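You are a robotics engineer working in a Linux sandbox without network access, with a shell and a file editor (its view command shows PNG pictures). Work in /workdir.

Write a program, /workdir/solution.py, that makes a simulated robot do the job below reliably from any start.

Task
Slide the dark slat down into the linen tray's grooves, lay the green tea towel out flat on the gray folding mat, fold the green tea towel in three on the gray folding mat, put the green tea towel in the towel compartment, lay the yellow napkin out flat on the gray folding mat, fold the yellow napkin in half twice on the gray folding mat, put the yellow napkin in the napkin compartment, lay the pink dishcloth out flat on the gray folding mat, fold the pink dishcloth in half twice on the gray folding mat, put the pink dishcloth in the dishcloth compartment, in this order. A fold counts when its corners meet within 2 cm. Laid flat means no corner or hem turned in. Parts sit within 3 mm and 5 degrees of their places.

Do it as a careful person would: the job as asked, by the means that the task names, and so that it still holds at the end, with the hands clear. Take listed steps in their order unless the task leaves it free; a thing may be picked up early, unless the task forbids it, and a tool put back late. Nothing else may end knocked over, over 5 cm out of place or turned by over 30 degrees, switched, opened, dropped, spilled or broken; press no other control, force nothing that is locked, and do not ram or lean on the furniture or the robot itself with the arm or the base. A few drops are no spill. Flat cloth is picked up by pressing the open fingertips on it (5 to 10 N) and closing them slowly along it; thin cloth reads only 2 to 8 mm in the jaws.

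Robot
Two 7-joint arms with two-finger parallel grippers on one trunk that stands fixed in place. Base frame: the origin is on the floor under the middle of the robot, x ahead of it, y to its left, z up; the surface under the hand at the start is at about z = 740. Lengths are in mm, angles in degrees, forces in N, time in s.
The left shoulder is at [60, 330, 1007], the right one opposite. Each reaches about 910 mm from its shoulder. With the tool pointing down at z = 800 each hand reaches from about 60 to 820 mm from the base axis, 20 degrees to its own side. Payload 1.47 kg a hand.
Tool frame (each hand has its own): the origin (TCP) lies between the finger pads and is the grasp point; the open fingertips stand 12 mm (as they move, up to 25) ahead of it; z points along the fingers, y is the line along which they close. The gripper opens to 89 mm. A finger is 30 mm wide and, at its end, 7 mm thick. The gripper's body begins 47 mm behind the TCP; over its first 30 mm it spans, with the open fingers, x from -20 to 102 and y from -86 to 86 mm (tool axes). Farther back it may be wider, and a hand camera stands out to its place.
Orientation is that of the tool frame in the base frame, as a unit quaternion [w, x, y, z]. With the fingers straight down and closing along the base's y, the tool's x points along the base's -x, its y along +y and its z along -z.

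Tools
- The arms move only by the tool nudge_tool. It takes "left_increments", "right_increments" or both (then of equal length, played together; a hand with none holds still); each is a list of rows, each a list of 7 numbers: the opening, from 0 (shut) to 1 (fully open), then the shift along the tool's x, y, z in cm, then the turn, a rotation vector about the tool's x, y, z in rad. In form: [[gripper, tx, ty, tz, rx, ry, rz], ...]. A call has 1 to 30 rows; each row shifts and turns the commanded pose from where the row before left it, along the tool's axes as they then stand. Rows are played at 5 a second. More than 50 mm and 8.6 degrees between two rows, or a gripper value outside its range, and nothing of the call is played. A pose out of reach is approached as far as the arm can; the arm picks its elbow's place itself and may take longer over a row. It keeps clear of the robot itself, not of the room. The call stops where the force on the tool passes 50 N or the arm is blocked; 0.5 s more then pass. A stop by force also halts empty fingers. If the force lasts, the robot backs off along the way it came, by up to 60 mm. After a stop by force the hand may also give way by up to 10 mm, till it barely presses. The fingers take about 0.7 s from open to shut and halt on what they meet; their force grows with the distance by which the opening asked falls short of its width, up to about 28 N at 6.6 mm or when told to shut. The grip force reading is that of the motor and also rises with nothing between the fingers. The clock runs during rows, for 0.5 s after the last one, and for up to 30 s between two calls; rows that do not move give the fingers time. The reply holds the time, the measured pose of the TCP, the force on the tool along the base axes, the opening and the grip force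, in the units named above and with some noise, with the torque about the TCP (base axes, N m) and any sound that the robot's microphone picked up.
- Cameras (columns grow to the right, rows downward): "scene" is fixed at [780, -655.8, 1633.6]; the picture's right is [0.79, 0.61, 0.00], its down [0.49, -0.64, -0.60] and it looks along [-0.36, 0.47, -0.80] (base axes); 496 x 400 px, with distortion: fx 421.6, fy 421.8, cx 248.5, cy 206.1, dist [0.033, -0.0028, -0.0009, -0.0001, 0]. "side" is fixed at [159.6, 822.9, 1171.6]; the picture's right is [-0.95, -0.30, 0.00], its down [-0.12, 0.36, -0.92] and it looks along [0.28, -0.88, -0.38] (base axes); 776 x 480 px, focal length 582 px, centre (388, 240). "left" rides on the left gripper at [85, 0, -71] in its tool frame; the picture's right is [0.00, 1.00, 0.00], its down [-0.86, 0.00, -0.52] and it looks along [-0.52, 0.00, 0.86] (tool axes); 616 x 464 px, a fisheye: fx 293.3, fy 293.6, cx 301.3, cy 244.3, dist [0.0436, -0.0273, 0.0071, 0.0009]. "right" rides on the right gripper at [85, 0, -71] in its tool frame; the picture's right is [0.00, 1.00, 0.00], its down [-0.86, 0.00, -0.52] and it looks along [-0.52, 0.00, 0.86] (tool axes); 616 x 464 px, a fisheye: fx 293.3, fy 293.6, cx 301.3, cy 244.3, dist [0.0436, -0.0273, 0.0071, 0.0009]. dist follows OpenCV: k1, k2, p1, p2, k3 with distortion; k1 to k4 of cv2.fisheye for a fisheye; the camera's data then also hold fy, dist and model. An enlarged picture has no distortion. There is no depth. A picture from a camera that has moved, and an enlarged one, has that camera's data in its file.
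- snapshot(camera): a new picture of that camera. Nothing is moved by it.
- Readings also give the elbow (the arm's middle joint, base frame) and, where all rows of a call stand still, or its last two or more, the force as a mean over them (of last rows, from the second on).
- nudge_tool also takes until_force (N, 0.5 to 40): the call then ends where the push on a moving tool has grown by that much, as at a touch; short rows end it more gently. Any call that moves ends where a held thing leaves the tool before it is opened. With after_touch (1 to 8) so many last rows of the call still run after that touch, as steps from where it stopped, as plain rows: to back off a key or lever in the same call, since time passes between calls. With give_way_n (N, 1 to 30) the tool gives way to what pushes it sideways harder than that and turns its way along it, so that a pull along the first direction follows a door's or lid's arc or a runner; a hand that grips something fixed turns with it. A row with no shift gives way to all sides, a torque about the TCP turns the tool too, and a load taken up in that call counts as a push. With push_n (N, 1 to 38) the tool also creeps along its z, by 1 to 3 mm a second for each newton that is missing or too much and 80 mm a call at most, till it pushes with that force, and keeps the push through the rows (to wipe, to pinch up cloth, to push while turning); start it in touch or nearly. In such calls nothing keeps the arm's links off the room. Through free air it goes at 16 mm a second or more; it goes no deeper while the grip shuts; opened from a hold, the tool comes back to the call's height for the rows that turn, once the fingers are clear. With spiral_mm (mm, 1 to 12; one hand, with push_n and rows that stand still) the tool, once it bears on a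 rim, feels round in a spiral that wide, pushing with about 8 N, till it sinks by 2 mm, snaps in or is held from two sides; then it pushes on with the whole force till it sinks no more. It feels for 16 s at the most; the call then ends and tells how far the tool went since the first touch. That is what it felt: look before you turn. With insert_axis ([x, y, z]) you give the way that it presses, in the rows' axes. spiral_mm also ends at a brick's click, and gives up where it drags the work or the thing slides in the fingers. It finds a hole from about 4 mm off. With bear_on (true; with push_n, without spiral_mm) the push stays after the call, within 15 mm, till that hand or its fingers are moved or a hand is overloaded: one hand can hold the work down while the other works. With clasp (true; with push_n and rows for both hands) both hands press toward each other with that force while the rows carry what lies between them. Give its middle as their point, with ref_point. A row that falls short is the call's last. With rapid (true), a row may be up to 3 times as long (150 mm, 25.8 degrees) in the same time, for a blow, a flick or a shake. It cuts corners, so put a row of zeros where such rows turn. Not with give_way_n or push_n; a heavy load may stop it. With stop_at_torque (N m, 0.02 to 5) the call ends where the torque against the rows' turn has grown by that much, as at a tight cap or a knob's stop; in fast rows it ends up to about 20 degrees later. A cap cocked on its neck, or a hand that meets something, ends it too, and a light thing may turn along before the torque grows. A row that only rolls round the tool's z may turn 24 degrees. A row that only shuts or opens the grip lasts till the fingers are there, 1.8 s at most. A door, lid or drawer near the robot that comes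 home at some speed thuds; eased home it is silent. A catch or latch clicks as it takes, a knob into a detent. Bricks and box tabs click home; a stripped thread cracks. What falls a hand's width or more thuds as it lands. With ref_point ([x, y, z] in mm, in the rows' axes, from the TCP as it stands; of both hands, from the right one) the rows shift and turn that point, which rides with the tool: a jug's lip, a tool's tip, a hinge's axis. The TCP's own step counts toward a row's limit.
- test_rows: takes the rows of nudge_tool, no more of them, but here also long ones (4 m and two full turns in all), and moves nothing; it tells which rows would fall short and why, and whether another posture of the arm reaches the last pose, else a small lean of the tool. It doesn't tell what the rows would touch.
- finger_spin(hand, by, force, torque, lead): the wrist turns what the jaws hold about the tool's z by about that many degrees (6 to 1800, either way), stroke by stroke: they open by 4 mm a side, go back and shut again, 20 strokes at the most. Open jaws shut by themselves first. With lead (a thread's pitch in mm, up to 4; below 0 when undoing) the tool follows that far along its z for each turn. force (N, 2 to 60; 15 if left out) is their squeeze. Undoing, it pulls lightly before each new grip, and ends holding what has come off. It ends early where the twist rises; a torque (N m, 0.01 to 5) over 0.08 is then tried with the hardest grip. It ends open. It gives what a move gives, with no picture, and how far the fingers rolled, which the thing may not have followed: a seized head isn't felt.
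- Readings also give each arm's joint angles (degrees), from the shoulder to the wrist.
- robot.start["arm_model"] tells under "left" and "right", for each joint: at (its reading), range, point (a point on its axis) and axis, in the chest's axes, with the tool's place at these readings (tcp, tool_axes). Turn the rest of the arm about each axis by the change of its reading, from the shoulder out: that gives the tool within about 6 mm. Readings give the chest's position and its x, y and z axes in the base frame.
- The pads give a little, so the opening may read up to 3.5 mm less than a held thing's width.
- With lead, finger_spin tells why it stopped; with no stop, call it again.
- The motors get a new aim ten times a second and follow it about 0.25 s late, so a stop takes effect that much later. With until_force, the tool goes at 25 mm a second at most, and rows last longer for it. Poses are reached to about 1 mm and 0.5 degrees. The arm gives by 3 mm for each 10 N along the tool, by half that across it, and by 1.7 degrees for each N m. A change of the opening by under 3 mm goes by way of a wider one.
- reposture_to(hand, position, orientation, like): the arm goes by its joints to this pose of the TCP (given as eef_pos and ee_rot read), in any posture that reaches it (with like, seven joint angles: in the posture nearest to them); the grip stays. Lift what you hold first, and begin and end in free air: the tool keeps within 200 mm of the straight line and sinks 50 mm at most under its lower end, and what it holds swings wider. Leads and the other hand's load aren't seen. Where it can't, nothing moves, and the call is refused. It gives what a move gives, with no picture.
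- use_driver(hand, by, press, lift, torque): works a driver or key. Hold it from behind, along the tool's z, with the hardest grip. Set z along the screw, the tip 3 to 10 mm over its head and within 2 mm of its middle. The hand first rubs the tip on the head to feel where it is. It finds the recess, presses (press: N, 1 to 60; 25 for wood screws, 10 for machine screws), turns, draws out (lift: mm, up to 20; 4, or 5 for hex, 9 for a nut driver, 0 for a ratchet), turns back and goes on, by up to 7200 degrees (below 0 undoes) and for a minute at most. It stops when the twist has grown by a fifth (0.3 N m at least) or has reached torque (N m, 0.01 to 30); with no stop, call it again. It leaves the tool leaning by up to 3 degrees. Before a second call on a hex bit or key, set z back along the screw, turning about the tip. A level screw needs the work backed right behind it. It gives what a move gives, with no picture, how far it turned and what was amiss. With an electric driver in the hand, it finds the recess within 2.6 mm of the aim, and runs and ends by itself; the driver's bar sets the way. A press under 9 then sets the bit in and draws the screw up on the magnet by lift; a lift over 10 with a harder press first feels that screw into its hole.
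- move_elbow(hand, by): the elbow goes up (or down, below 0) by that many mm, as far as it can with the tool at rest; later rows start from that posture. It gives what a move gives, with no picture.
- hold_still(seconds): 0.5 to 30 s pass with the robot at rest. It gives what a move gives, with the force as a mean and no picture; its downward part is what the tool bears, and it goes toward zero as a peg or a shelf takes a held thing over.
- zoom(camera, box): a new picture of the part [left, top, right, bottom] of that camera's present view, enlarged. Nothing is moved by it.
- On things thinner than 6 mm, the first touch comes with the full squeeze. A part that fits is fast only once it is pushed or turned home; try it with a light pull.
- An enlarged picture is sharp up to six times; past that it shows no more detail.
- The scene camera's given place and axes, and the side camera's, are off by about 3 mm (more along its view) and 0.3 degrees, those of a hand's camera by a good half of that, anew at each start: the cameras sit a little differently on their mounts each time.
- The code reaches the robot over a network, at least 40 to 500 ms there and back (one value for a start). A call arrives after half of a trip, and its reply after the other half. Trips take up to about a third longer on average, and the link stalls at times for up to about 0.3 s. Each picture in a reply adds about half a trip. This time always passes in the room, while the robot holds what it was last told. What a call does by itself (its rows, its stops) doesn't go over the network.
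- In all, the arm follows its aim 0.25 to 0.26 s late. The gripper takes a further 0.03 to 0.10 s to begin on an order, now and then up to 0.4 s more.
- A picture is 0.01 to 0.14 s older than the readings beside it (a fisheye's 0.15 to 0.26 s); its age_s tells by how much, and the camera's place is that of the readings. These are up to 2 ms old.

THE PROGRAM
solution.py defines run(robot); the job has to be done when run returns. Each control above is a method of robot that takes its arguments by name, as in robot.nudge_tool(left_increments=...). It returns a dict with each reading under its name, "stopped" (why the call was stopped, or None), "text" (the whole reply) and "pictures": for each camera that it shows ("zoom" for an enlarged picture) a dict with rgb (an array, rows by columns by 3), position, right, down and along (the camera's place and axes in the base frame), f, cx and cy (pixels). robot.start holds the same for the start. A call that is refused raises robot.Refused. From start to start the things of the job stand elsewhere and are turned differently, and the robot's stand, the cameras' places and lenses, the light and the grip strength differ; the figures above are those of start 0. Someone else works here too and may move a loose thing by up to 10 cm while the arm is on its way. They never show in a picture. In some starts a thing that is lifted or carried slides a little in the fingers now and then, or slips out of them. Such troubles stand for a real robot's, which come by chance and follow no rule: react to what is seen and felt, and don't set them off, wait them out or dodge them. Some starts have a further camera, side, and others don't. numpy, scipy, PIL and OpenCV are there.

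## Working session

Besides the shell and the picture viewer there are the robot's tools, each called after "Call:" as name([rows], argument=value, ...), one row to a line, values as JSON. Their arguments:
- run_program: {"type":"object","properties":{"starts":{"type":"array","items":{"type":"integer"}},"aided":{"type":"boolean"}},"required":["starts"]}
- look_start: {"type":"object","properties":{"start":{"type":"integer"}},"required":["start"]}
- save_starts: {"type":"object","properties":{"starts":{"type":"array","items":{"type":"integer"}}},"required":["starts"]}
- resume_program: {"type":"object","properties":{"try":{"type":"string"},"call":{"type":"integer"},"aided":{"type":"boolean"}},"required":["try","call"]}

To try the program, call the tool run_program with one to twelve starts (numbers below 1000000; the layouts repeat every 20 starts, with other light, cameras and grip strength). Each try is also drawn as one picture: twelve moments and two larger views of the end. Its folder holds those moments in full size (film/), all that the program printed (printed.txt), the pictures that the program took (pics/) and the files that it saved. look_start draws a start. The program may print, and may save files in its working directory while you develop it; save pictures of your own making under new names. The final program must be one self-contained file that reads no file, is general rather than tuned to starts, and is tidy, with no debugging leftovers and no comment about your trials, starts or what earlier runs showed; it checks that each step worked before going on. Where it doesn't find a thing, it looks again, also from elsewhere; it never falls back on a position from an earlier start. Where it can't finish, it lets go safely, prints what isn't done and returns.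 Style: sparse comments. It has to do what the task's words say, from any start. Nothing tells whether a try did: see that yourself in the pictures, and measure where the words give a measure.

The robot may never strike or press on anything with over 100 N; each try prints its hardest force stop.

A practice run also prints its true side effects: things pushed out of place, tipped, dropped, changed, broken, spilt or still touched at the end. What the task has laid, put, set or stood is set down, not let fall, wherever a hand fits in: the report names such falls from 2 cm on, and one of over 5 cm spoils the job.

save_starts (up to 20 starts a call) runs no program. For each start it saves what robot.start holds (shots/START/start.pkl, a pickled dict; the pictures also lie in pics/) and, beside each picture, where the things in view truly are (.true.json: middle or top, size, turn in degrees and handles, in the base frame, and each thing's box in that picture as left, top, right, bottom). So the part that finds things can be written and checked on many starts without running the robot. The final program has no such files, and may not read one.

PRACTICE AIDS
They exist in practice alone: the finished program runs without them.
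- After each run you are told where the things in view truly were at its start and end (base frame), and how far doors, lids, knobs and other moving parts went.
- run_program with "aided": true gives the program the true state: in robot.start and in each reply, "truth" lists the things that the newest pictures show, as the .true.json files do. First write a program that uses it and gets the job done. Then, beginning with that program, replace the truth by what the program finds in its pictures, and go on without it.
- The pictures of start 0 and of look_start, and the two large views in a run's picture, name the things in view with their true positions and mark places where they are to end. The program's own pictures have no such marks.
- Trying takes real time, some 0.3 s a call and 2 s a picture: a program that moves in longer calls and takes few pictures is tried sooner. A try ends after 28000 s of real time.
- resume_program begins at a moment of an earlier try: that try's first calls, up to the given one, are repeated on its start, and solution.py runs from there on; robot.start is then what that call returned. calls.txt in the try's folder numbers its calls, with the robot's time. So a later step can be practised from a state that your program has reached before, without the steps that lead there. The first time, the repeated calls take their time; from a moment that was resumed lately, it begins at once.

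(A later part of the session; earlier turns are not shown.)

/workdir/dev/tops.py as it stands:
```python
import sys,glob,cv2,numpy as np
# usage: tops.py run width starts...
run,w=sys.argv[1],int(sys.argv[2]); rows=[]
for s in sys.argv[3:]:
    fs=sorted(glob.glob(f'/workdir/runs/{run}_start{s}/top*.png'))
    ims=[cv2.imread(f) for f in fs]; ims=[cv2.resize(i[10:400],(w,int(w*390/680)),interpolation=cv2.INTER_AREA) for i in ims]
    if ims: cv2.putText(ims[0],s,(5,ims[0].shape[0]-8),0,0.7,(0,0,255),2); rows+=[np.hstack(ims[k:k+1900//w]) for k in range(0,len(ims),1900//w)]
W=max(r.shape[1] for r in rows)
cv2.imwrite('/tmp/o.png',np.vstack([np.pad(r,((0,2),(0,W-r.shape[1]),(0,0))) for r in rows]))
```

Call:
run_program(starts=[0,1,2,3,4,5,6,7,8,9,10,11], aided=true)

```text
start 0: the program ran to its end; ended at 211 s after 120 calls; force stops 0; side effects: none; picture: runs/012_start0/film.png
truly, at the start (base frame, mm): dark slat middle [469.0, -489.0, 773.0], turned -6.0 degrees; green tea towel middle [374.0, -418.0, 758.0]; gray folding mat top [401.0, -70.0, 743.0], turned -90.0 degrees; towel compartment top [652.0, -314.0, 746.0], turned -90.0 degrees; yellow napkin middle [387.0, 293.0, 759.0]; napkin compartment top [652.0, -53.0, 746.0], turned -90.0 degrees; pink dishcloth middle [540.0, 346.0, 756.0]; dishcloth compartment top [652.0, 131.0, 746.0], turned -90.0 degrees; linen tray middle [652.0, -130.0, 761.0], turned -90.0 degrees; slat stand middle [469.0, -489.0, 751.0], turned -6.0 degrees
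truly, at the end (base frame, mm): dark slat middle [652.0, 40.0, 771.0], turned 90.0 degrees; green tea towel middle [641.0, -320.0, 752.0]; gray folding mat top [401.0, -70.0, 743.0], turned -90.0 degrees; towel compartment top [652.0, -314.0, 746.0], turned -90.0 degrees; yellow napkin middle [387.0, 293.0, 759.0]; napkin compartment top [652.0, -53.0, 746.0], turned -90.0 degrees; pink dishcloth middle [540.0, 346.0, 756.0]; dishcloth compartment top [652.0, 131.0, 746.0], turned -90.0 degrees; slat stand middle [469.0, -489.0, 751.0], turned -6.0 degrees; linen tray middle [652.0, -130.0, 761.0], turned -90.0 degrees
insert 0 0 0 35.3
insert 1 0 0 34.9
insert 2 0 0 -0.2

start 1: the program crashed; ended at 42 s after 26 calls; force stops 0; side effects: none; picture: runs/012_start1/film.png
truly, at the start (base frame, mm): dark slat middle [500.0, -452.0, 773.0], turned 17.0 degrees; green tea towel middle [374.0, -418.0, 758.0]; gray folding mat top [401.0, -70.0, 743.0], turned -90.0 degrees; towel compartment top [652.0, -314.0, 746.0], turned -90.0 degrees; yellow napkin middle [387.0, 293.0, 759.0]; napkin compartment top [652.0, -53.0, 746.0], turned -90.0 degrees; pink dishcloth middle [540.0, 346.0, 756.0]; dishcloth compartment top [652.0, 131.0, 746.0], turned -90.0 degrees; linen tray middle [652.0, -130.0, 761.0], turned -90.0 degrees; slat stand middle [500.0, -452.0, 751.0], turned 17.0 degrees
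truly, at the end (base frame, mm): dark slat middle [653.0, 39.0, 771.0], turned 90.0 degrees; green tea towel middle [374.0, -418.0, 758.0]; gray folding mat top [401.0, -70.0, 743.0], turned -90.0 degrees; towel compartment top [652.0, -314.0, 746.0], turned -90.0 degrees; yellow napkin middle [387.0, 293.0, 759.0]; napkin compartment top [652.0, -53.0, 746.0], turned -90.0 degrees; pink dishcloth middle [540.0, 346.0, 756.0]; dishcloth compartment top [652.0, 131.0, 746.0], turned -90.0 degrees; slat stand middle [500.0, -452.0, 751.0], turned 17.0 degrees
insert 0 0 0 34.7
insert 1 0 0 -0.7
Traceback (most recent call last):
  File "solution.py", line 877, in run
    sh=j.flatten(name,h,xy)
  File "solution.py", line 746, in flatten
    try: s.drag(name,h,t)
         ~~~~~~^^^^^^^^^^
  File "solution.py", line 628, in drag
    s.pinch(s.off_tray(hold.grips(36)))
                       ~~~~~~~~~~^^^^
  File "solution.py", line 514, in grips
    poses = {h: Pose(*xy, MAT_Z, self.line + share * self.twist[h] + self.base[h],
                                                                     ~~~~~~~~~^^^
TypeError: 'NoneType' object is not subscriptable

start 2: the program ran to its end; ended at 215 s after 117 calls; force stops 0; side effects: none; picture: runs/012_start2/film.png
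truly, at the start (base frame, mm): dark slat middle [499.0, -445.0, 773.0], turned -2.0 degrees; green tea towel middle [374.0, -418.0, 758.0]; gray folding mat top [401.0, -70.0, 743.0], turned -90.0 degrees; towel compartment top [652.0, -314.0, 746.0], turned -90.0 degrees; yellow napkin middle [387.0, 293.0, 759.0]; napkin compartment top [652.0, -53.0, 746.0], turned -90.0 degrees; pink dishcloth middle [540.0, 346.0, 756.0]; dishcloth compartment top [652.0, 131.0, 746.0], turned -90.0 degrees; linen tray middle [652.0, -130.0, 761.0], turned -90.0 degrees; slat stand middle [499.0, -445.0, 751.0], turned -2.0 degrees
truly, at the end (base frame, mm): dark slat middle [651.0, 39.0, 771.0], turned 90.0 degrees; green tea towel middle [374.0, -418.0, 758.0]; gray folding mat top [401.0, -70.0, 743.0], turned -90.0 degrees; towel compartment top [652.0, -314.0, 746.0], turned -90.0 degrees; yellow napkin middle [387.0, 293.0, 759.0]; napkin compartment top [652.0, -53.0, 746.0], turned -90.0 degrees; pink dishcloth middle [647.0, 137.0, 753.0]; dishcloth compartment top [652.0, 131.0, 746.0], turned -90.0 degrees; slat stand middle [498.0, -445.0, 751.0], turned -2.0 degrees; linen tray middle [652.0, -130.0, 761.0], turned -90.0 degrees
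insert 0 1.5 0 17.5
insert 1 1.5 0 34.1
insert 2 1.5 0 0.0

start 3: the program ran to its end; ended at 185 s after 91 calls; force stops 0; side effects: none; picture: runs/012_start3/film.png
truly, at the start (base frame, mm): dark slat middle [469.0, -459.0, 773.0], turned 10.0 degrees; green tea towel middle [374.0, -418.0, 758.0]; gray folding mat top [401.0, -70.0, 743.0], turned -90.0 degrees; towel compartment top [652.0, -314.0, 746.0], turned -90.0 degrees; yellow napkin middle [387.0, 293.0, 759.0]; napkin compartment top [652.0, -53.0, 746.0], turned -90.0 degrees; pink dishcloth middle [540.0, 346.0, 756.0]; dishcloth compartment top [652.0, 131.0, 746.0], turned -90.0 degrees; linen tray middle [652.0, -130.0, 761.0], turned -90.0 degrees
truly, at the end (base frame, mm): dark slat middle [538.0, -181.0, 779.0], turned 0.0 degrees; green tea towel middle [424.0, -64.0, 756.0]; gray folding mat top [401.0, -70.0, 743.0], turned -90.0 degrees; towel compartment top [652.0, -314.0, 746.0], turned -90.0 degrees; yellow napkin middle [387.0, 293.0, 759.0]; napkin compartment top [652.0, -53.0, 746.0], turned -90.0 degrees; pink dishcloth middle [540.0, 346.0, 756.0]; dishcloth compartment top [652.0, 131.0, 746.0], turned -90.0 degrees
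slat lost [593. -48. 829.] 15.4
lost

start 4: the program crashed; ended at 36 s after 33 calls; force stops 0; side effects: none; picture: runs/012_start4/film.png
truly, at the start (base frame, mm): dark slat middle [481.0, -468.0, 773.0], turned -5.0 degrees; green tea towel middle [374.0, -418.0, 758.0]; gray folding mat top [401.0, -70.0, 743.0], turned -90.0 degrees; towel compartment top [652.0, -314.0, 746.0], turned -90.0 degrees; yellow napkin middle [387.0, 293.0, 759.0]; napkin compartment top [652.0, -53.0, 746.0], turned -90.0 degrees; pink dishcloth middle [540.0, 346.0, 756.0]; dishcloth compartment top [652.0, 131.0, 746.0], turned -90.0 degrees; linen tray middle [652.0, -130.0, 761.0], turned -90.0 degrees; slat stand middle [481.0, -468.0, 751.0], turned -5.0 degrees
truly, at the end (base frame, mm): dark slat middle [652.0, 39.0, 771.0], turned 90.0 degrees; green tea towel middle [374.0, -418.0, 758.0]; gray folding mat top [401.0, -70.0, 743.0], turned -90.0 degrees; towel compartment top [652.0, -314.0, 746.0], turned -90.0 degrees; yellow napkin middle [387.0, 293.0, 759.0]; napkin compartment top [652.0, -53.0, 746.0], turned -90.0 degrees; pink dishcloth middle [540.0, 346.0, 756.0]; dishcloth compartment top [652.0, 131.0, 746.0], turned -90.0 degrees; slat stand middle [481.0, -468.0, 751.0], turned -5.0 degrees
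insert 0 3 0 35.7
insert 1 3 0 36.1
insert 2 3 0 35.5
Traceback (most recent call last):
  File "solution.py", line 877, in run
    sh=j.flatten(name,h,xy)
  File "solution.py", line 746, in flatten
    try: s.drag(name,h,t)
         ~~~~~~^^^^^^^^^^
  File "solution.py", line 628, in drag
    s.pinch(s.off_tray(hold.grips(36)))
                       ~~~~~~~~~~^^^^
  File "solution.py", line 514, in grips
    poses = {h: Pose(*xy, MAT_Z, self.line + share * self.twist[h] + self.base[h],
                                                                     ~~~~~~~~~^^^
TypeError: 'NoneType' object is not subscriptable

start 5: the program ran to its end; ended at 175 s after 92 calls; force stops 1, the hardest at 50 N; side effects: none; picture: runs/012_start5/film.png
truly, at the start (base frame, mm): dark slat middle [477.0, -496.0, 773.0], turned -18.0 degrees; green tea towel middle [374.0, -418.0, 758.0]; gray folding mat top [401.0, -70.0, 743.0], turned -90.0 degrees; towel compartment top [652.0, -314.0, 746.0], turned -90.0 degrees; yellow napkin middle [387.0, 293.0, 759.0]; napkin compartment top [652.0, -53.0, 746.0], turned -90.0 degrees; pink dishcloth middle [540.0, 346.0, 756.0]; dishcloth compartment top [652.0, 131.0, 746.0], turned -90.0 degrees; linen tray middle [652.0, -130.0, 761.0], turned -90.0 degrees; slat stand middle [477.0, -496.0, 751.0], turned -18.0 degrees
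truly, at the end (base frame, mm): dark slat middle [651.0, 39.0, 771.0], turned 90.0 degrees; green tea towel middle [374.0, -418.0, 758.0]; gray folding mat top [401.0, -70.0, 743.0], turned -90.0 degrees; towel compartment top [652.0, -314.0, 746.0], turned -90.0 degrees; yellow napkin middle [387.0, 293.0, 759.0]; napkin compartment top [652.0, -53.0, 746.0], turned -90.0 degrees; pink dishcloth middle [408.0, -158.0, 755.0]; dishcloth compartment top [652.0, 131.0, 746.0], turned -90.0 degrees; linen tray middle [652.0, -130.0, 761.0], turned -90.0 degrees
insert 0 -3 0 36.7
insert 1 -3 0 0.9
stopped in row 6 (left hand): the force on the tool passed i
stopped in row 3 (left hand): the held thing left the tool;

start 6: the program ran to its end; ended at 216 s after 129 calls; force stops 0; side effects: none; picture: runs/012_start6/film.png
truly, at the start (base frame, mm): dark slat middle [486.0, -482.0, 773.0], turned 18.0 degrees; green tea towel middle [374.0, -418.0, 758.0]; gray folding mat top [401.0, -70.0, 743.0], turned -90.0 degrees; towel compartment top [652.0, -314.0, 746.0], turned -90.0 degrees; yellow napkin middle [387.0, 293.0, 759.0]; napkin compartment top [652.0, -53.0, 746.0], turned -90.0 degrees; pink dishcloth middle [540.0, 346.0, 756.0]; dishcloth compartment top [652.0, 131.0, 746.0], turned -90.0 degrees; linen tray middle [652.0, -130.0, 761.0], turned -90.0 degrees; slat stand middle [486.0, -482.0, 751.0], turned 18.0 degrees
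truly, at the end (base frame, mm): dark slat middle [651.0, 39.0, 771.0], turned 90.0 degrees; green tea towel middle [655.0, -315.0, 750.0]; gray folding mat top [401.0, -70.0, 743.0], turned -90.0 degrees; towel compartment top [652.0, -314.0, 746.0], turned -90.0 degrees; yellow napkin middle [387.0, 293.0, 759.0]; napkin compartment top [652.0, -53.0, 746.0], turned -90.0 degrees; pink dishcloth middle [540.0, 346.0, 756.0]; dishcloth compartment top [652.0, 131.0, 746.0], turned -90.0 degrees; slat stand middle [485.0, -482.0, 751.0], turned 18.0 degrees; linen tray middle [652.0, -130.0, 761.0], turned -90.0 degrees
insert 0 0 2 35.7
insert 1 0 2 36.0
insert 2 0 2 35.8

start 7: the program crashed; ended at 32 s after 30 calls; force stops 0; side effects: none; picture: runs/012_start7/film.png
truly, at the start (base frame, mm): dark slat middle [476.0, -466.0, 773.0], turned -8.0 degrees; green tea towel middle [374.0, -418.0, 758.0]; gray folding mat top [401.0, -70.0, 743.0], turned -90.0 degrees; towel compartment top [652.0, -314.0, 746.0], turned -90.0 degrees; yellow napkin middle [387.0, 293.0, 759.0]; napkin compartment top [652.0, -53.0, 746.0], turned -90.0 degrees; pink dishcloth middle [540.0, 346.0, 756.0]; dishcloth compartment top [652.0, 131.0, 746.0], turned -90.0 degrees; linen tray middle [652.0, -130.0, 761.0], turned -90.0 degrees; slat stand middle [476.0, -466.0, 751.0], turned -8.0 degrees
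truly, at the end (base frame, mm): dark slat middle [651.0, 39.0, 771.0], turned 90.0 degrees; green tea towel middle [374.0, -418.0, 758.0]; gray folding mat top [401.0, -70.0, 743.0], turned -90.0 degrees; towel compartment top [652.0, -314.0, 746.0], turned -90.0 degrees; yellow napkin middle [387.0, 293.0, 759.0]; napkin compartment top [652.0, -53.0, 746.0], turned -90.0 degrees; pink dishcloth middle [540.0, 346.0, 756.0]; dishcloth compartment top [652.0, 131.0, 746.0], turned -90.0 degrees; slat stand middle [476.0, -466.0, 751.0], turned -8.0 degrees
insert 0 0 -3 41.3
insert 1 0 -3 40.4
insert 2 0 -3 5.0
Traceback (most recent call last):
  File "solution.py", line 877, in run
    sh=j.flatten(name,h,xy)
  File "solution.py", line 746, in flatten
    try: s.drag(name,h,t)
         ~~~~~~^^^^^^^^^^
  File "solution.py", line 628, in drag
    s.pinch(s.off_tray(hold.grips(36)))
                       ~~~~~~~~~~^^^^
  File "solution.py", line 514, in grips
    poses = {h: Pose(*xy, MAT_Z, self.line + share * self.twist[h] + self.base[h],
                                                                     ~~~~~~~~~^^^
TypeError: 'NoneType' object is not subscriptable

start 8: the program ran to its end; ended at 189 s after 100 calls; force stops 0; side effects: none; picture: runs/012_start8/film.png
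truly, at the start (base frame, mm): dark slat middle [491.0, -445.0, 773.0], turned -8.0 degrees; green tea towel middle [374.0, -418.0, 758.0]; gray folding mat top [401.0, -70.0, 743.0], turned -90.0 degrees; towel compartment top [652.0, -314.0, 746.0], turned -90.0 degrees; yellow napkin middle [387.0, 293.0, 759.0]; napkin compartment top [652.0, -53.0, 746.0], turned -90.0 degrees; pink dishcloth middle [540.0, 346.0, 756.0]; dishcloth compartment top [652.0, 131.0, 746.0], turned -90.0 degrees; linen tray middle [652.0, -130.0, 761.0], turned -90.0 degrees; slat stand middle [491.0, -445.0, 751.0], turned -8.0 degrees
truly, at the end (base frame, mm): dark slat middle [652.0, 39.0, 771.0], turned 90.0 degrees; green tea towel middle [374.0, -418.0, 758.0]; gray folding mat top [401.0, -70.0, 743.0], turned -90.0 degrees; towel compartment top [652.0, -314.0, 746.0], turned -90.0 degrees; yellow napkin middle [387.0, 293.0, 759.0]; napkin compartment top [652.0, -53.0, 746.0], turned -90.0 degrees; pink dishcloth middle [615.0, 117.0, 767.0]; dishcloth compartment top [652.0, 131.0, 746.0], turned -90.0 degrees; slat stand middle [491.0, -445.0, 751.0], turned -8.0 degrees; linen tray middle [652.0, -130.0, 761.0], turned -90.0 degrees
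insert 0 0 0 0.6

start 9: the program crashed; ended at 37 s after 34 calls; force stops 0; side effects: none; picture: runs/012_start9/film.png
truly, at the start (base frame, mm): dark slat middle [457.0, -454.0, 773.0], turned 0.0 degrees; green tea towel middle [374.0, -418.0, 758.0]; gray folding mat top [401.0, -70.0, 743.0], turned -90.0 degrees; towel compartment top [652.0, -314.0, 746.0], turned -90.0 degrees; yellow napkin middle [387.0, 293.0, 759.0]; napkin compartment top [652.0, -53.0, 746.0], turned -90.0 degrees; pink dishcloth middle [540.0, 346.0, 756.0]; dishcloth compartment top [652.0, 131.0, 746.0], turned -90.0 degrees; linen tray middle [652.0, -130.0, 761.0], turned -90.0 degrees; slat stand middle [457.0, -454.0, 751.0], turned 0.0 degrees
truly, at the end (base frame, mm): dark slat middle [647.0, 39.0, 789.0], turned 91.0 degrees; green tea towel middle [374.0, -418.0, 758.0]; gray folding mat top [401.0, -70.0, 743.0], turned -90.0 degrees; towel compartment top [652.0, -314.0, 746.0], turned -90.0 degrees; yellow napkin middle [387.0, 293.0, 759.0]; napkin compartment top [652.0, -53.0, 746.0], turned -90.0 degrees; pink dishcloth middle [540.0, 346.0, 756.0]; dishcloth compartment top [652.0, 131.0, 746.0], turned -90.0 degrees; slat stand middle [457.0, -455.0, 751.0], turned 0.0 degrees
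insert 0 0 0 36.1
insert 1 0 0 35.6
insert 2 0 0 26.5
Traceback (most recent call last):
  File "solution.py", line 877, in run
    sh=j.flatten(name,h,xy)
  File "solution.py", line 746, in flatten
    try: s.drag(name,h,t)
         ~~~~~~^^^^^^^^^^
  File "solution.py", line 628, in drag
    s.pinch(s.off_tray(hold.grips(36)))
                       ~~~~~~~~~~^^^^
  File "solution.py", line 514, in grips
    poses = {h: Pose(*xy, MAT_Z, self.line + share * self.twist[h] + self.base[h],
                                                                     ~~~~~~~~~^^^
TypeError: 'NoneType' object is not subscriptable

start 10: the program crashed; ended at 37 s after 33 calls; force stops 0; side effects: none; picture: runs/012_start10/film.png
truly, at the start (base frame, mm): dark slat middle [485.0, -435.0, 773.0], turned -1.0 degrees; green tea towel middle [374.0, -418.0, 758.0]; gray folding mat top [401.0, -70.0, 743.0], turned -90.0 degrees; towel compartment top [652.0, -314.0, 746.0], turned -90.0 degrees; yellow napkin middle [387.0, 293.0, 759.0]; napkin compartment top [652.0, -53.0, 746.0], turned -90.0 degrees; pink dishcloth middle [540.0, 346.0, 756.0]; dishcloth compartment top [652.0, 131.0, 746.0], turned -90.0 degrees; linen tray middle [652.0, -130.0, 761.0], turned -90.0 degrees
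truly, at the end (base frame, mm): dark slat middle [652.0, 40.0, 771.0], turned 90.0 degrees; green tea towel middle [374.0, -418.0, 758.0]; gray folding mat top [401.0, -70.0, 743.0], turned -90.0 degrees; towel compartment top [652.0, -314.0, 746.0], turned -90.0 degrees; yellow napkin middle [387.0, 293.0, 759.0]; napkin compartment top [652.0, -53.0, 746.0], turned -90.0 degrees; pink dishcloth middle [540.0, 346.0, 756.0]; dishcloth compartment top [652.0, 131.0, 746.0], turned -90.0 degrees; slat stand middle [485.0, -435.0, 751.0], turned -1.0 degrees
insert 0 1 1.5 37.0
insert 1 1 1.5 9.9
insert 2 1 1.5 36.7
Traceback (most recent call last):
  File "solution.py", line 877, in run
    sh=j.flatten(name,h,xy)
  File "solution.py", line 746, in flatten
    try: s.drag(name,h,t)
         ~~~~~~^^^^^^^^^^
  File "solution.py", line 628, in drag
    s.pinch(s.off_tray(hold.grips(36)))
                       ~~~~~~~~~~^^^^
  File "solution.py", line 514, in grips
    poses = {h: Pose(*xy, MAT_Z, self.line + share * self.twist[h] + self.base[h],
                                                                     ~~~~~~~~~^^^
TypeError: 'NoneType' object is not subscriptable

start 11: the program ran to its end; ended at 266 s after 122 calls; force stops 0; side effects: none; picture: runs/012_start11/film.png
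truly, at the start (base frame, mm): dark slat middle [491.0, -431.0, 773.0], turned -7.0 degrees; green tea towel middle [374.0, -418.0, 758.0]; gray folding mat top [401.0, -70.0, 743.0], turned -90.0 degrees; towel compartment top [652.0, -314.0, 746.0], turned -90.0 degrees; yellow napkin middle [387.0, 293.0, 759.0]; napkin compartment top [652.0, -53.0, 746.0], turned -90.0 degrees; pink dishcloth middle [540.0, 346.0, 756.0]; dishcloth compartment top [652.0, 131.0, 746.0], turned -90.0 degrees; linen tray middle [652.0, -130.0, 761.0], turned -90.0 degrees; slat stand middle [491.0, -431.0, 751.0], turned -7.0 degrees
truly, at the end (base frame, mm): dark slat middle [651.0, 39.0, 771.0], turned 90.0 degrees; green tea towel middle [374.0, -418.0, 758.0]; gray folding mat top [401.0, -70.0, 743.0], turned -90.0 degrees; towel compartment top [652.0, -314.0, 746.0], turned -90.0 degrees; yellow napkin middle [387.0, 293.0, 759.0]; napkin compartment top [652.0, -53.0, 746.0], turned -90.0 degrees; pink dishcloth middle [621.0, 119.0, 766.0]; dishcloth compartment top [652.0, 131.0, 746.0], turned -90.0 degrees; slat stand middle [491.0, -431.0, 751.0], turned -7.0 degrees; linen tray middle [652.0, -130.0, 761.0], turned -90.0 degrees
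insert 0 -1 -1.5 33.3
insert 1 -1 -1.5 0.9
```

```bash
cd /workdir; python3 dev/tops.py 012 310 0 6 2 8 11 3 5; for i in 0 6 2 8 11 3 5; do echo == $i; grep -h "LOOK\|FLAT\|STRETCH\|SETBACK\|EMPTY\|PINCH" runs/012_start$i/log.txt | sed 's/\[(\[.*//; s/LOOK \([0-9]*\) [a-z]* area/\nL\1/; s/True quad//' | tr '\n' '~' | sed 's/~~/\n/g; s/~/ /g' | cut -c1-190; echo; done
```

```text
== 0
 L0 21393.0  [131. 177. 125. 215.] misfit 31.8 [ 375. -412.]  PINCH [('right', 3.0)]
L1 41212.0  [289. 203. 373.  77.] misfit 30.8 [417. -11.]  PINCH [('left', 3.5), ('right', 3.2)] STRETCH 416 True 2.1 2.8
L2 64329.0  [406. 271. 398.  61.] misfit 17.9 [354. -24.]  PINCH [('left', 2.9), ('right', 2.2)] STRETCH 367 True 2.9 2.2
L3 99890.0  [245. 402. 239. 417.] misfit 8.5 [385. -44.]  PINCH [('left', 2.4), ('right', 3.6)] STRETCH 384 True 2.2 2.6
L4 109011.0  [266. 416. 254. 418.] misfit 9.2 [409. -59.]  PINCH [('left', 3.6), ('right', 4.0)] STRETCH 376 True 1.6 2.5
L5 107114.0  [257. 419. 252. 419.] misfit 6.2 [400. -37.]  PINCH [('left', 3.1), ('right', 3.8)] STRETCH 379 True 2.0 2.3
L6 102175.0  [243. 418. 243. 417.] misfit 4.9 [412. -51.]  PINCH [('left', 2.6), ('right', 6.3)]
L7 35379.0  [245. 150. 247. 134.] misfit 5.1 [ 408. -190.]  PINCH [('right', 7.9)]
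L8 35627.0  [243. 139. 240. 154.] misfit 4.8 [ 645. -306.]  

== 6
 L0 21491.0  [131. 178. 125. 214.] misfit 32.0 [ 377. -417.]  PINCH [('right', 3.5)]
L1 60548.0  [365. 248. 304. 243.] misfit 148.5 [380. -17.]  PINCH [('left', 2.8), ('right', 4.1)] STRETCH 454 True 2.8 3.1
L2 55022.0  [474. 230. 331. 137.] misfit 66.4 [349. -26.]  PINCH [('left', 7.3), ('right', 2.7)] STRETCH 358 True 2.9 2.7
L3 104250.0  [257. 413. 240. 420.] misfit 10.3 [384. -34.]  PINCH [('left', 2.8), ('right', 2.1)] STRETCH 382 True 2.8 2.1
L4 100636.0  [203. 422. 271. 421.] misfit 16.6 [396. -45.]  PINCH [('left', 3.2), ('right', 2.8)] STRETCH 374 True 2.8 2.8
L5 105895.0  [259. 416. 245. 422.] misfit 9.2 [394. -28.]  PINCH [('left', 4.0), ('right', 3.0)] STRETCH 378 True 2.8 3.0
L6 93593.0  [218. 420. 221. 412.] misfit 19.6 [400. -55.]  PINCH [('left', 2.9), ('right', 2.8)] STRETCH 386 True 2.9 2.8
L7 103353.0  [243. 421. 245. 420.] misfit 6.9 [384. -43.]  PINCH [('left', 7.0), ('right', 2.8)]
L8 37195.0  [150. 244. 147. 257.] misfit 12.0 [ 379. -196.]  PINCH [('right', 4.0)]
L9 35705.0  [140. 247. 144. 257.] misfit 20.4 [ 656. -309.]  

== 2
 L0 17684.0  [ 98. 188. 125. 178.] misfit 27.7 [547. 360.]  PINCH [('left', 6.4)]
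L1 28379.0  [308.  88. 171. 188.] misfit 18.4 [ 403. -123.]  PINCH [('left', 3.9)]
L2 22776.0  [109. 182. 207. 180.] misfit 17.6 [ 387. -145.]  PINCH [('right', 2.5)]
L3 32959.0  [173. 277. 100. 257.] misfit 40.5 [390. -31.]  PINCH [('left', 7.1), ('right', 2.4)] STRETCH 211 True 2.0 2.4
L4 63200.0  [242. 256. 251. 252.] misfit 11.1 [392. -42.] 
L5 65141.0  [254. 256. 256. 252.] misfit 5.2 [386.   6.]  FLAT 4 112 PINCH [('left', 7.9), ('right', 6.3)]
L6 33103.0  [255. 132. 264. 120.] misfit 5.9 [400. -75.]  PINCH [('right', 8.4)]
L7 17582.0  [131. 131. 130. 136.] misfit 7.8 [413. -68.]  PINCH [('left', 7.4)]
L8 15611.0  [131. 115. 128. 123.] misfit 6.7 [646. 137.]  

== 8
 L0 17474.0  [ 98. 187. 122. 179.] misfit 26.4 [550. 358.]  PINCH [('left', 2.6)]
L1 33536.0  [ 61. 242. 228. 268.] misfit 28.9 [ 403. -132.]  PINCH [('left', 2.9), ('right', 4.0)] STRETCH 189 True 2.5 3.2
L2 57694.0  [239. 243. 228. 250.] misfit 8.2 [404. -56.] 
L3 63112.0  [249. 246. 255. 251.] misfit 6.9 [ 411. -127.]  FLAT 2 61 PINCH [('left', 2.4), ('right', 8.1)] STRETCH 210 True 2.6 3.3
L4 56860.0  [198. 245. 258. 251.] misfit 15.5 [403. -52.] 
L5 64463.0  [252. 254. 251. 255.] misfit 8.5 [ 402. -122.]  FLAT 4 93 PINCH [('left', 3.3), ('right', 9.6)]
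L6 33451.0  [128. 258. 127. 260.] misfit 4.4 [397. -60.]  PINCH [('right', 2.8)]
L7 19057.0  [157. 137. 133. 134.] misfit 31.1 [421. -75.]  PINCH [('left', 8.1)]
L8 25101.0  [112. 257. 145. 199.] misfit 44.9 [616. 115.]  

== 11
 L0 17536.0  [ 98. 187. 124. 177.] misfit 27.6 [546. 361.]  PINCH [('left', 6.9)]
L1 37954.0  [185. 264. 201. 237.] misfit 52.0 [398. -81.]  PINCH [('left', 7.1), ('right', 7.1)] STRETCH 210 True 3.3 2.0
L2 44761.0  [267. 136. 239. 224.] misfit 11.8 [418. -64.]  PINCH [('left', 3.2), ('right', 4.2)] STRETCH 235 True 3.2 2.8
L3 38611.0  [288. 125. 176. 221.] misfit 20.9 [429. -69.]  PINCH [('left', 2.8), ('right', 2.5)] STRETCH 255 True 2.2 2.5
L4 32325.0  [188. 301.  97. 181.] misfit 29.2 [ 421. -127.]  PINCH [('left', 2.3), ('right', 9.8)] STRETCH 216 True 2.3 9.5
L5 61709.0  [229. 250. 256. 256.] misfit 8.6 [400. -50.]  PINCH [('left', 7.4), ('right', 4.3)]
L6 32678.0  [130. 248. 129. 258.] misfit 11.6 [401. -65.]  PINCH [('right', 1.8)]
L7 19278.0  [129. 117. 146. 171.] misfit 15.5 [ 396. -125.]  PINCH [('left', 2.4)]
L8 20607.0  [141. 216.  98. 158.] misfit 18.9 [624. 123.]  

== 3
 L0 20693.0  [129. 176. 121. 208.] misfit 29.9 [ 376. -415.]  PINCH [('right', 3.6)]
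L1 41343.0  [217. 378. 117. 243.] misfit 46.7 [416.   2.]  PINCH [('left', 4.2), ('right', 31.7)] STRETCH 379 True 4.1 27.3
L2 54999.0  [278. 439.  27. 327.] misfit 36.9 [467.   6.]  PINCH [('left', 2.7), ('right', 2.4)] STRETCH 341 True 2.7 2.4
L3 78917.0  [374. 250. 299. 231.] misfit 47.1 [424. -60.]  PINCH [('left', 7.2), ('right', 2.8)] STRETCH 308 True 3.7 2.8
L4 74041.0  [372. 209. 335. 216.] misfit 46.9 [397. -30.]  PINCH [('left', 4.0), ('right', 3.9)] STRETCH 191 True 3.9 3.7
L5 91447.0  [371. 267. 328. 258.] misfit 22.2 [410. -31.]  PINCH [('right', 0.9)] SETBACK lost
L6 91139.0  [374. 267. 327. 255.] misfit 20.9 [407. -33.]  PINCH [('right', 2.5)]
L7 41754.0  [155. 268. 172. 461.] misfit 39.8 [424. -77.]  

== 5
 L0 17790.0  [ 98. 190. 126. 178.] misfit 27.8 [546. 358.]  PINCH [('left', 2.3)]
L1 40623.0  [140. 249. 220. 242.] misfit 43.7 [ 396. -113.]  PINCH [('left', 3.2), ('right', 7.1)] STRETCH 224 True 3.2 6.8
L2 62271.0  [254. 251. 232. 259.] misfit 5.8 [414. -51.] 
L3 64717.0  [257. 252. 252. 255.] misfit 5.2 [ 413. -129.]  FLAT 2 66 PINCH [('left', 5.4), ('right', 2.3)] STRETCH 220 True 1.9 2.3
L4 63897.0  [259. 256. 238. 255.] misfit 6.4 [393. -40.]  SETBACK stopped in row 6 (left hand): the force on the tool passed its limit at 50 N (the readings are from after the stop); the com
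L5 64053.0  [258. 257. 239. 257.] misfit 6.6 [393. -39.]  PINCH [('left', 2.6), ('right', 2.1)] STRETCH 217 True 2.6 2.1
L6 62649.0  [244. 256. 240. 257.] misfit 4.4 [403. -54.] 
L7 65060.0  [254. 257. 250. 256.] misfit 4.4 [ 406. -133.]  FLAT 6 133 PINCH [('left', 6.5), ('right', 2.5)] SETBACK stopped in row 3 (left hand): the held thing left the tool; the commanded
L8 37561.0  [159. 270. 232. 163.] misfit 27.1 [ 394. -143.]  
```

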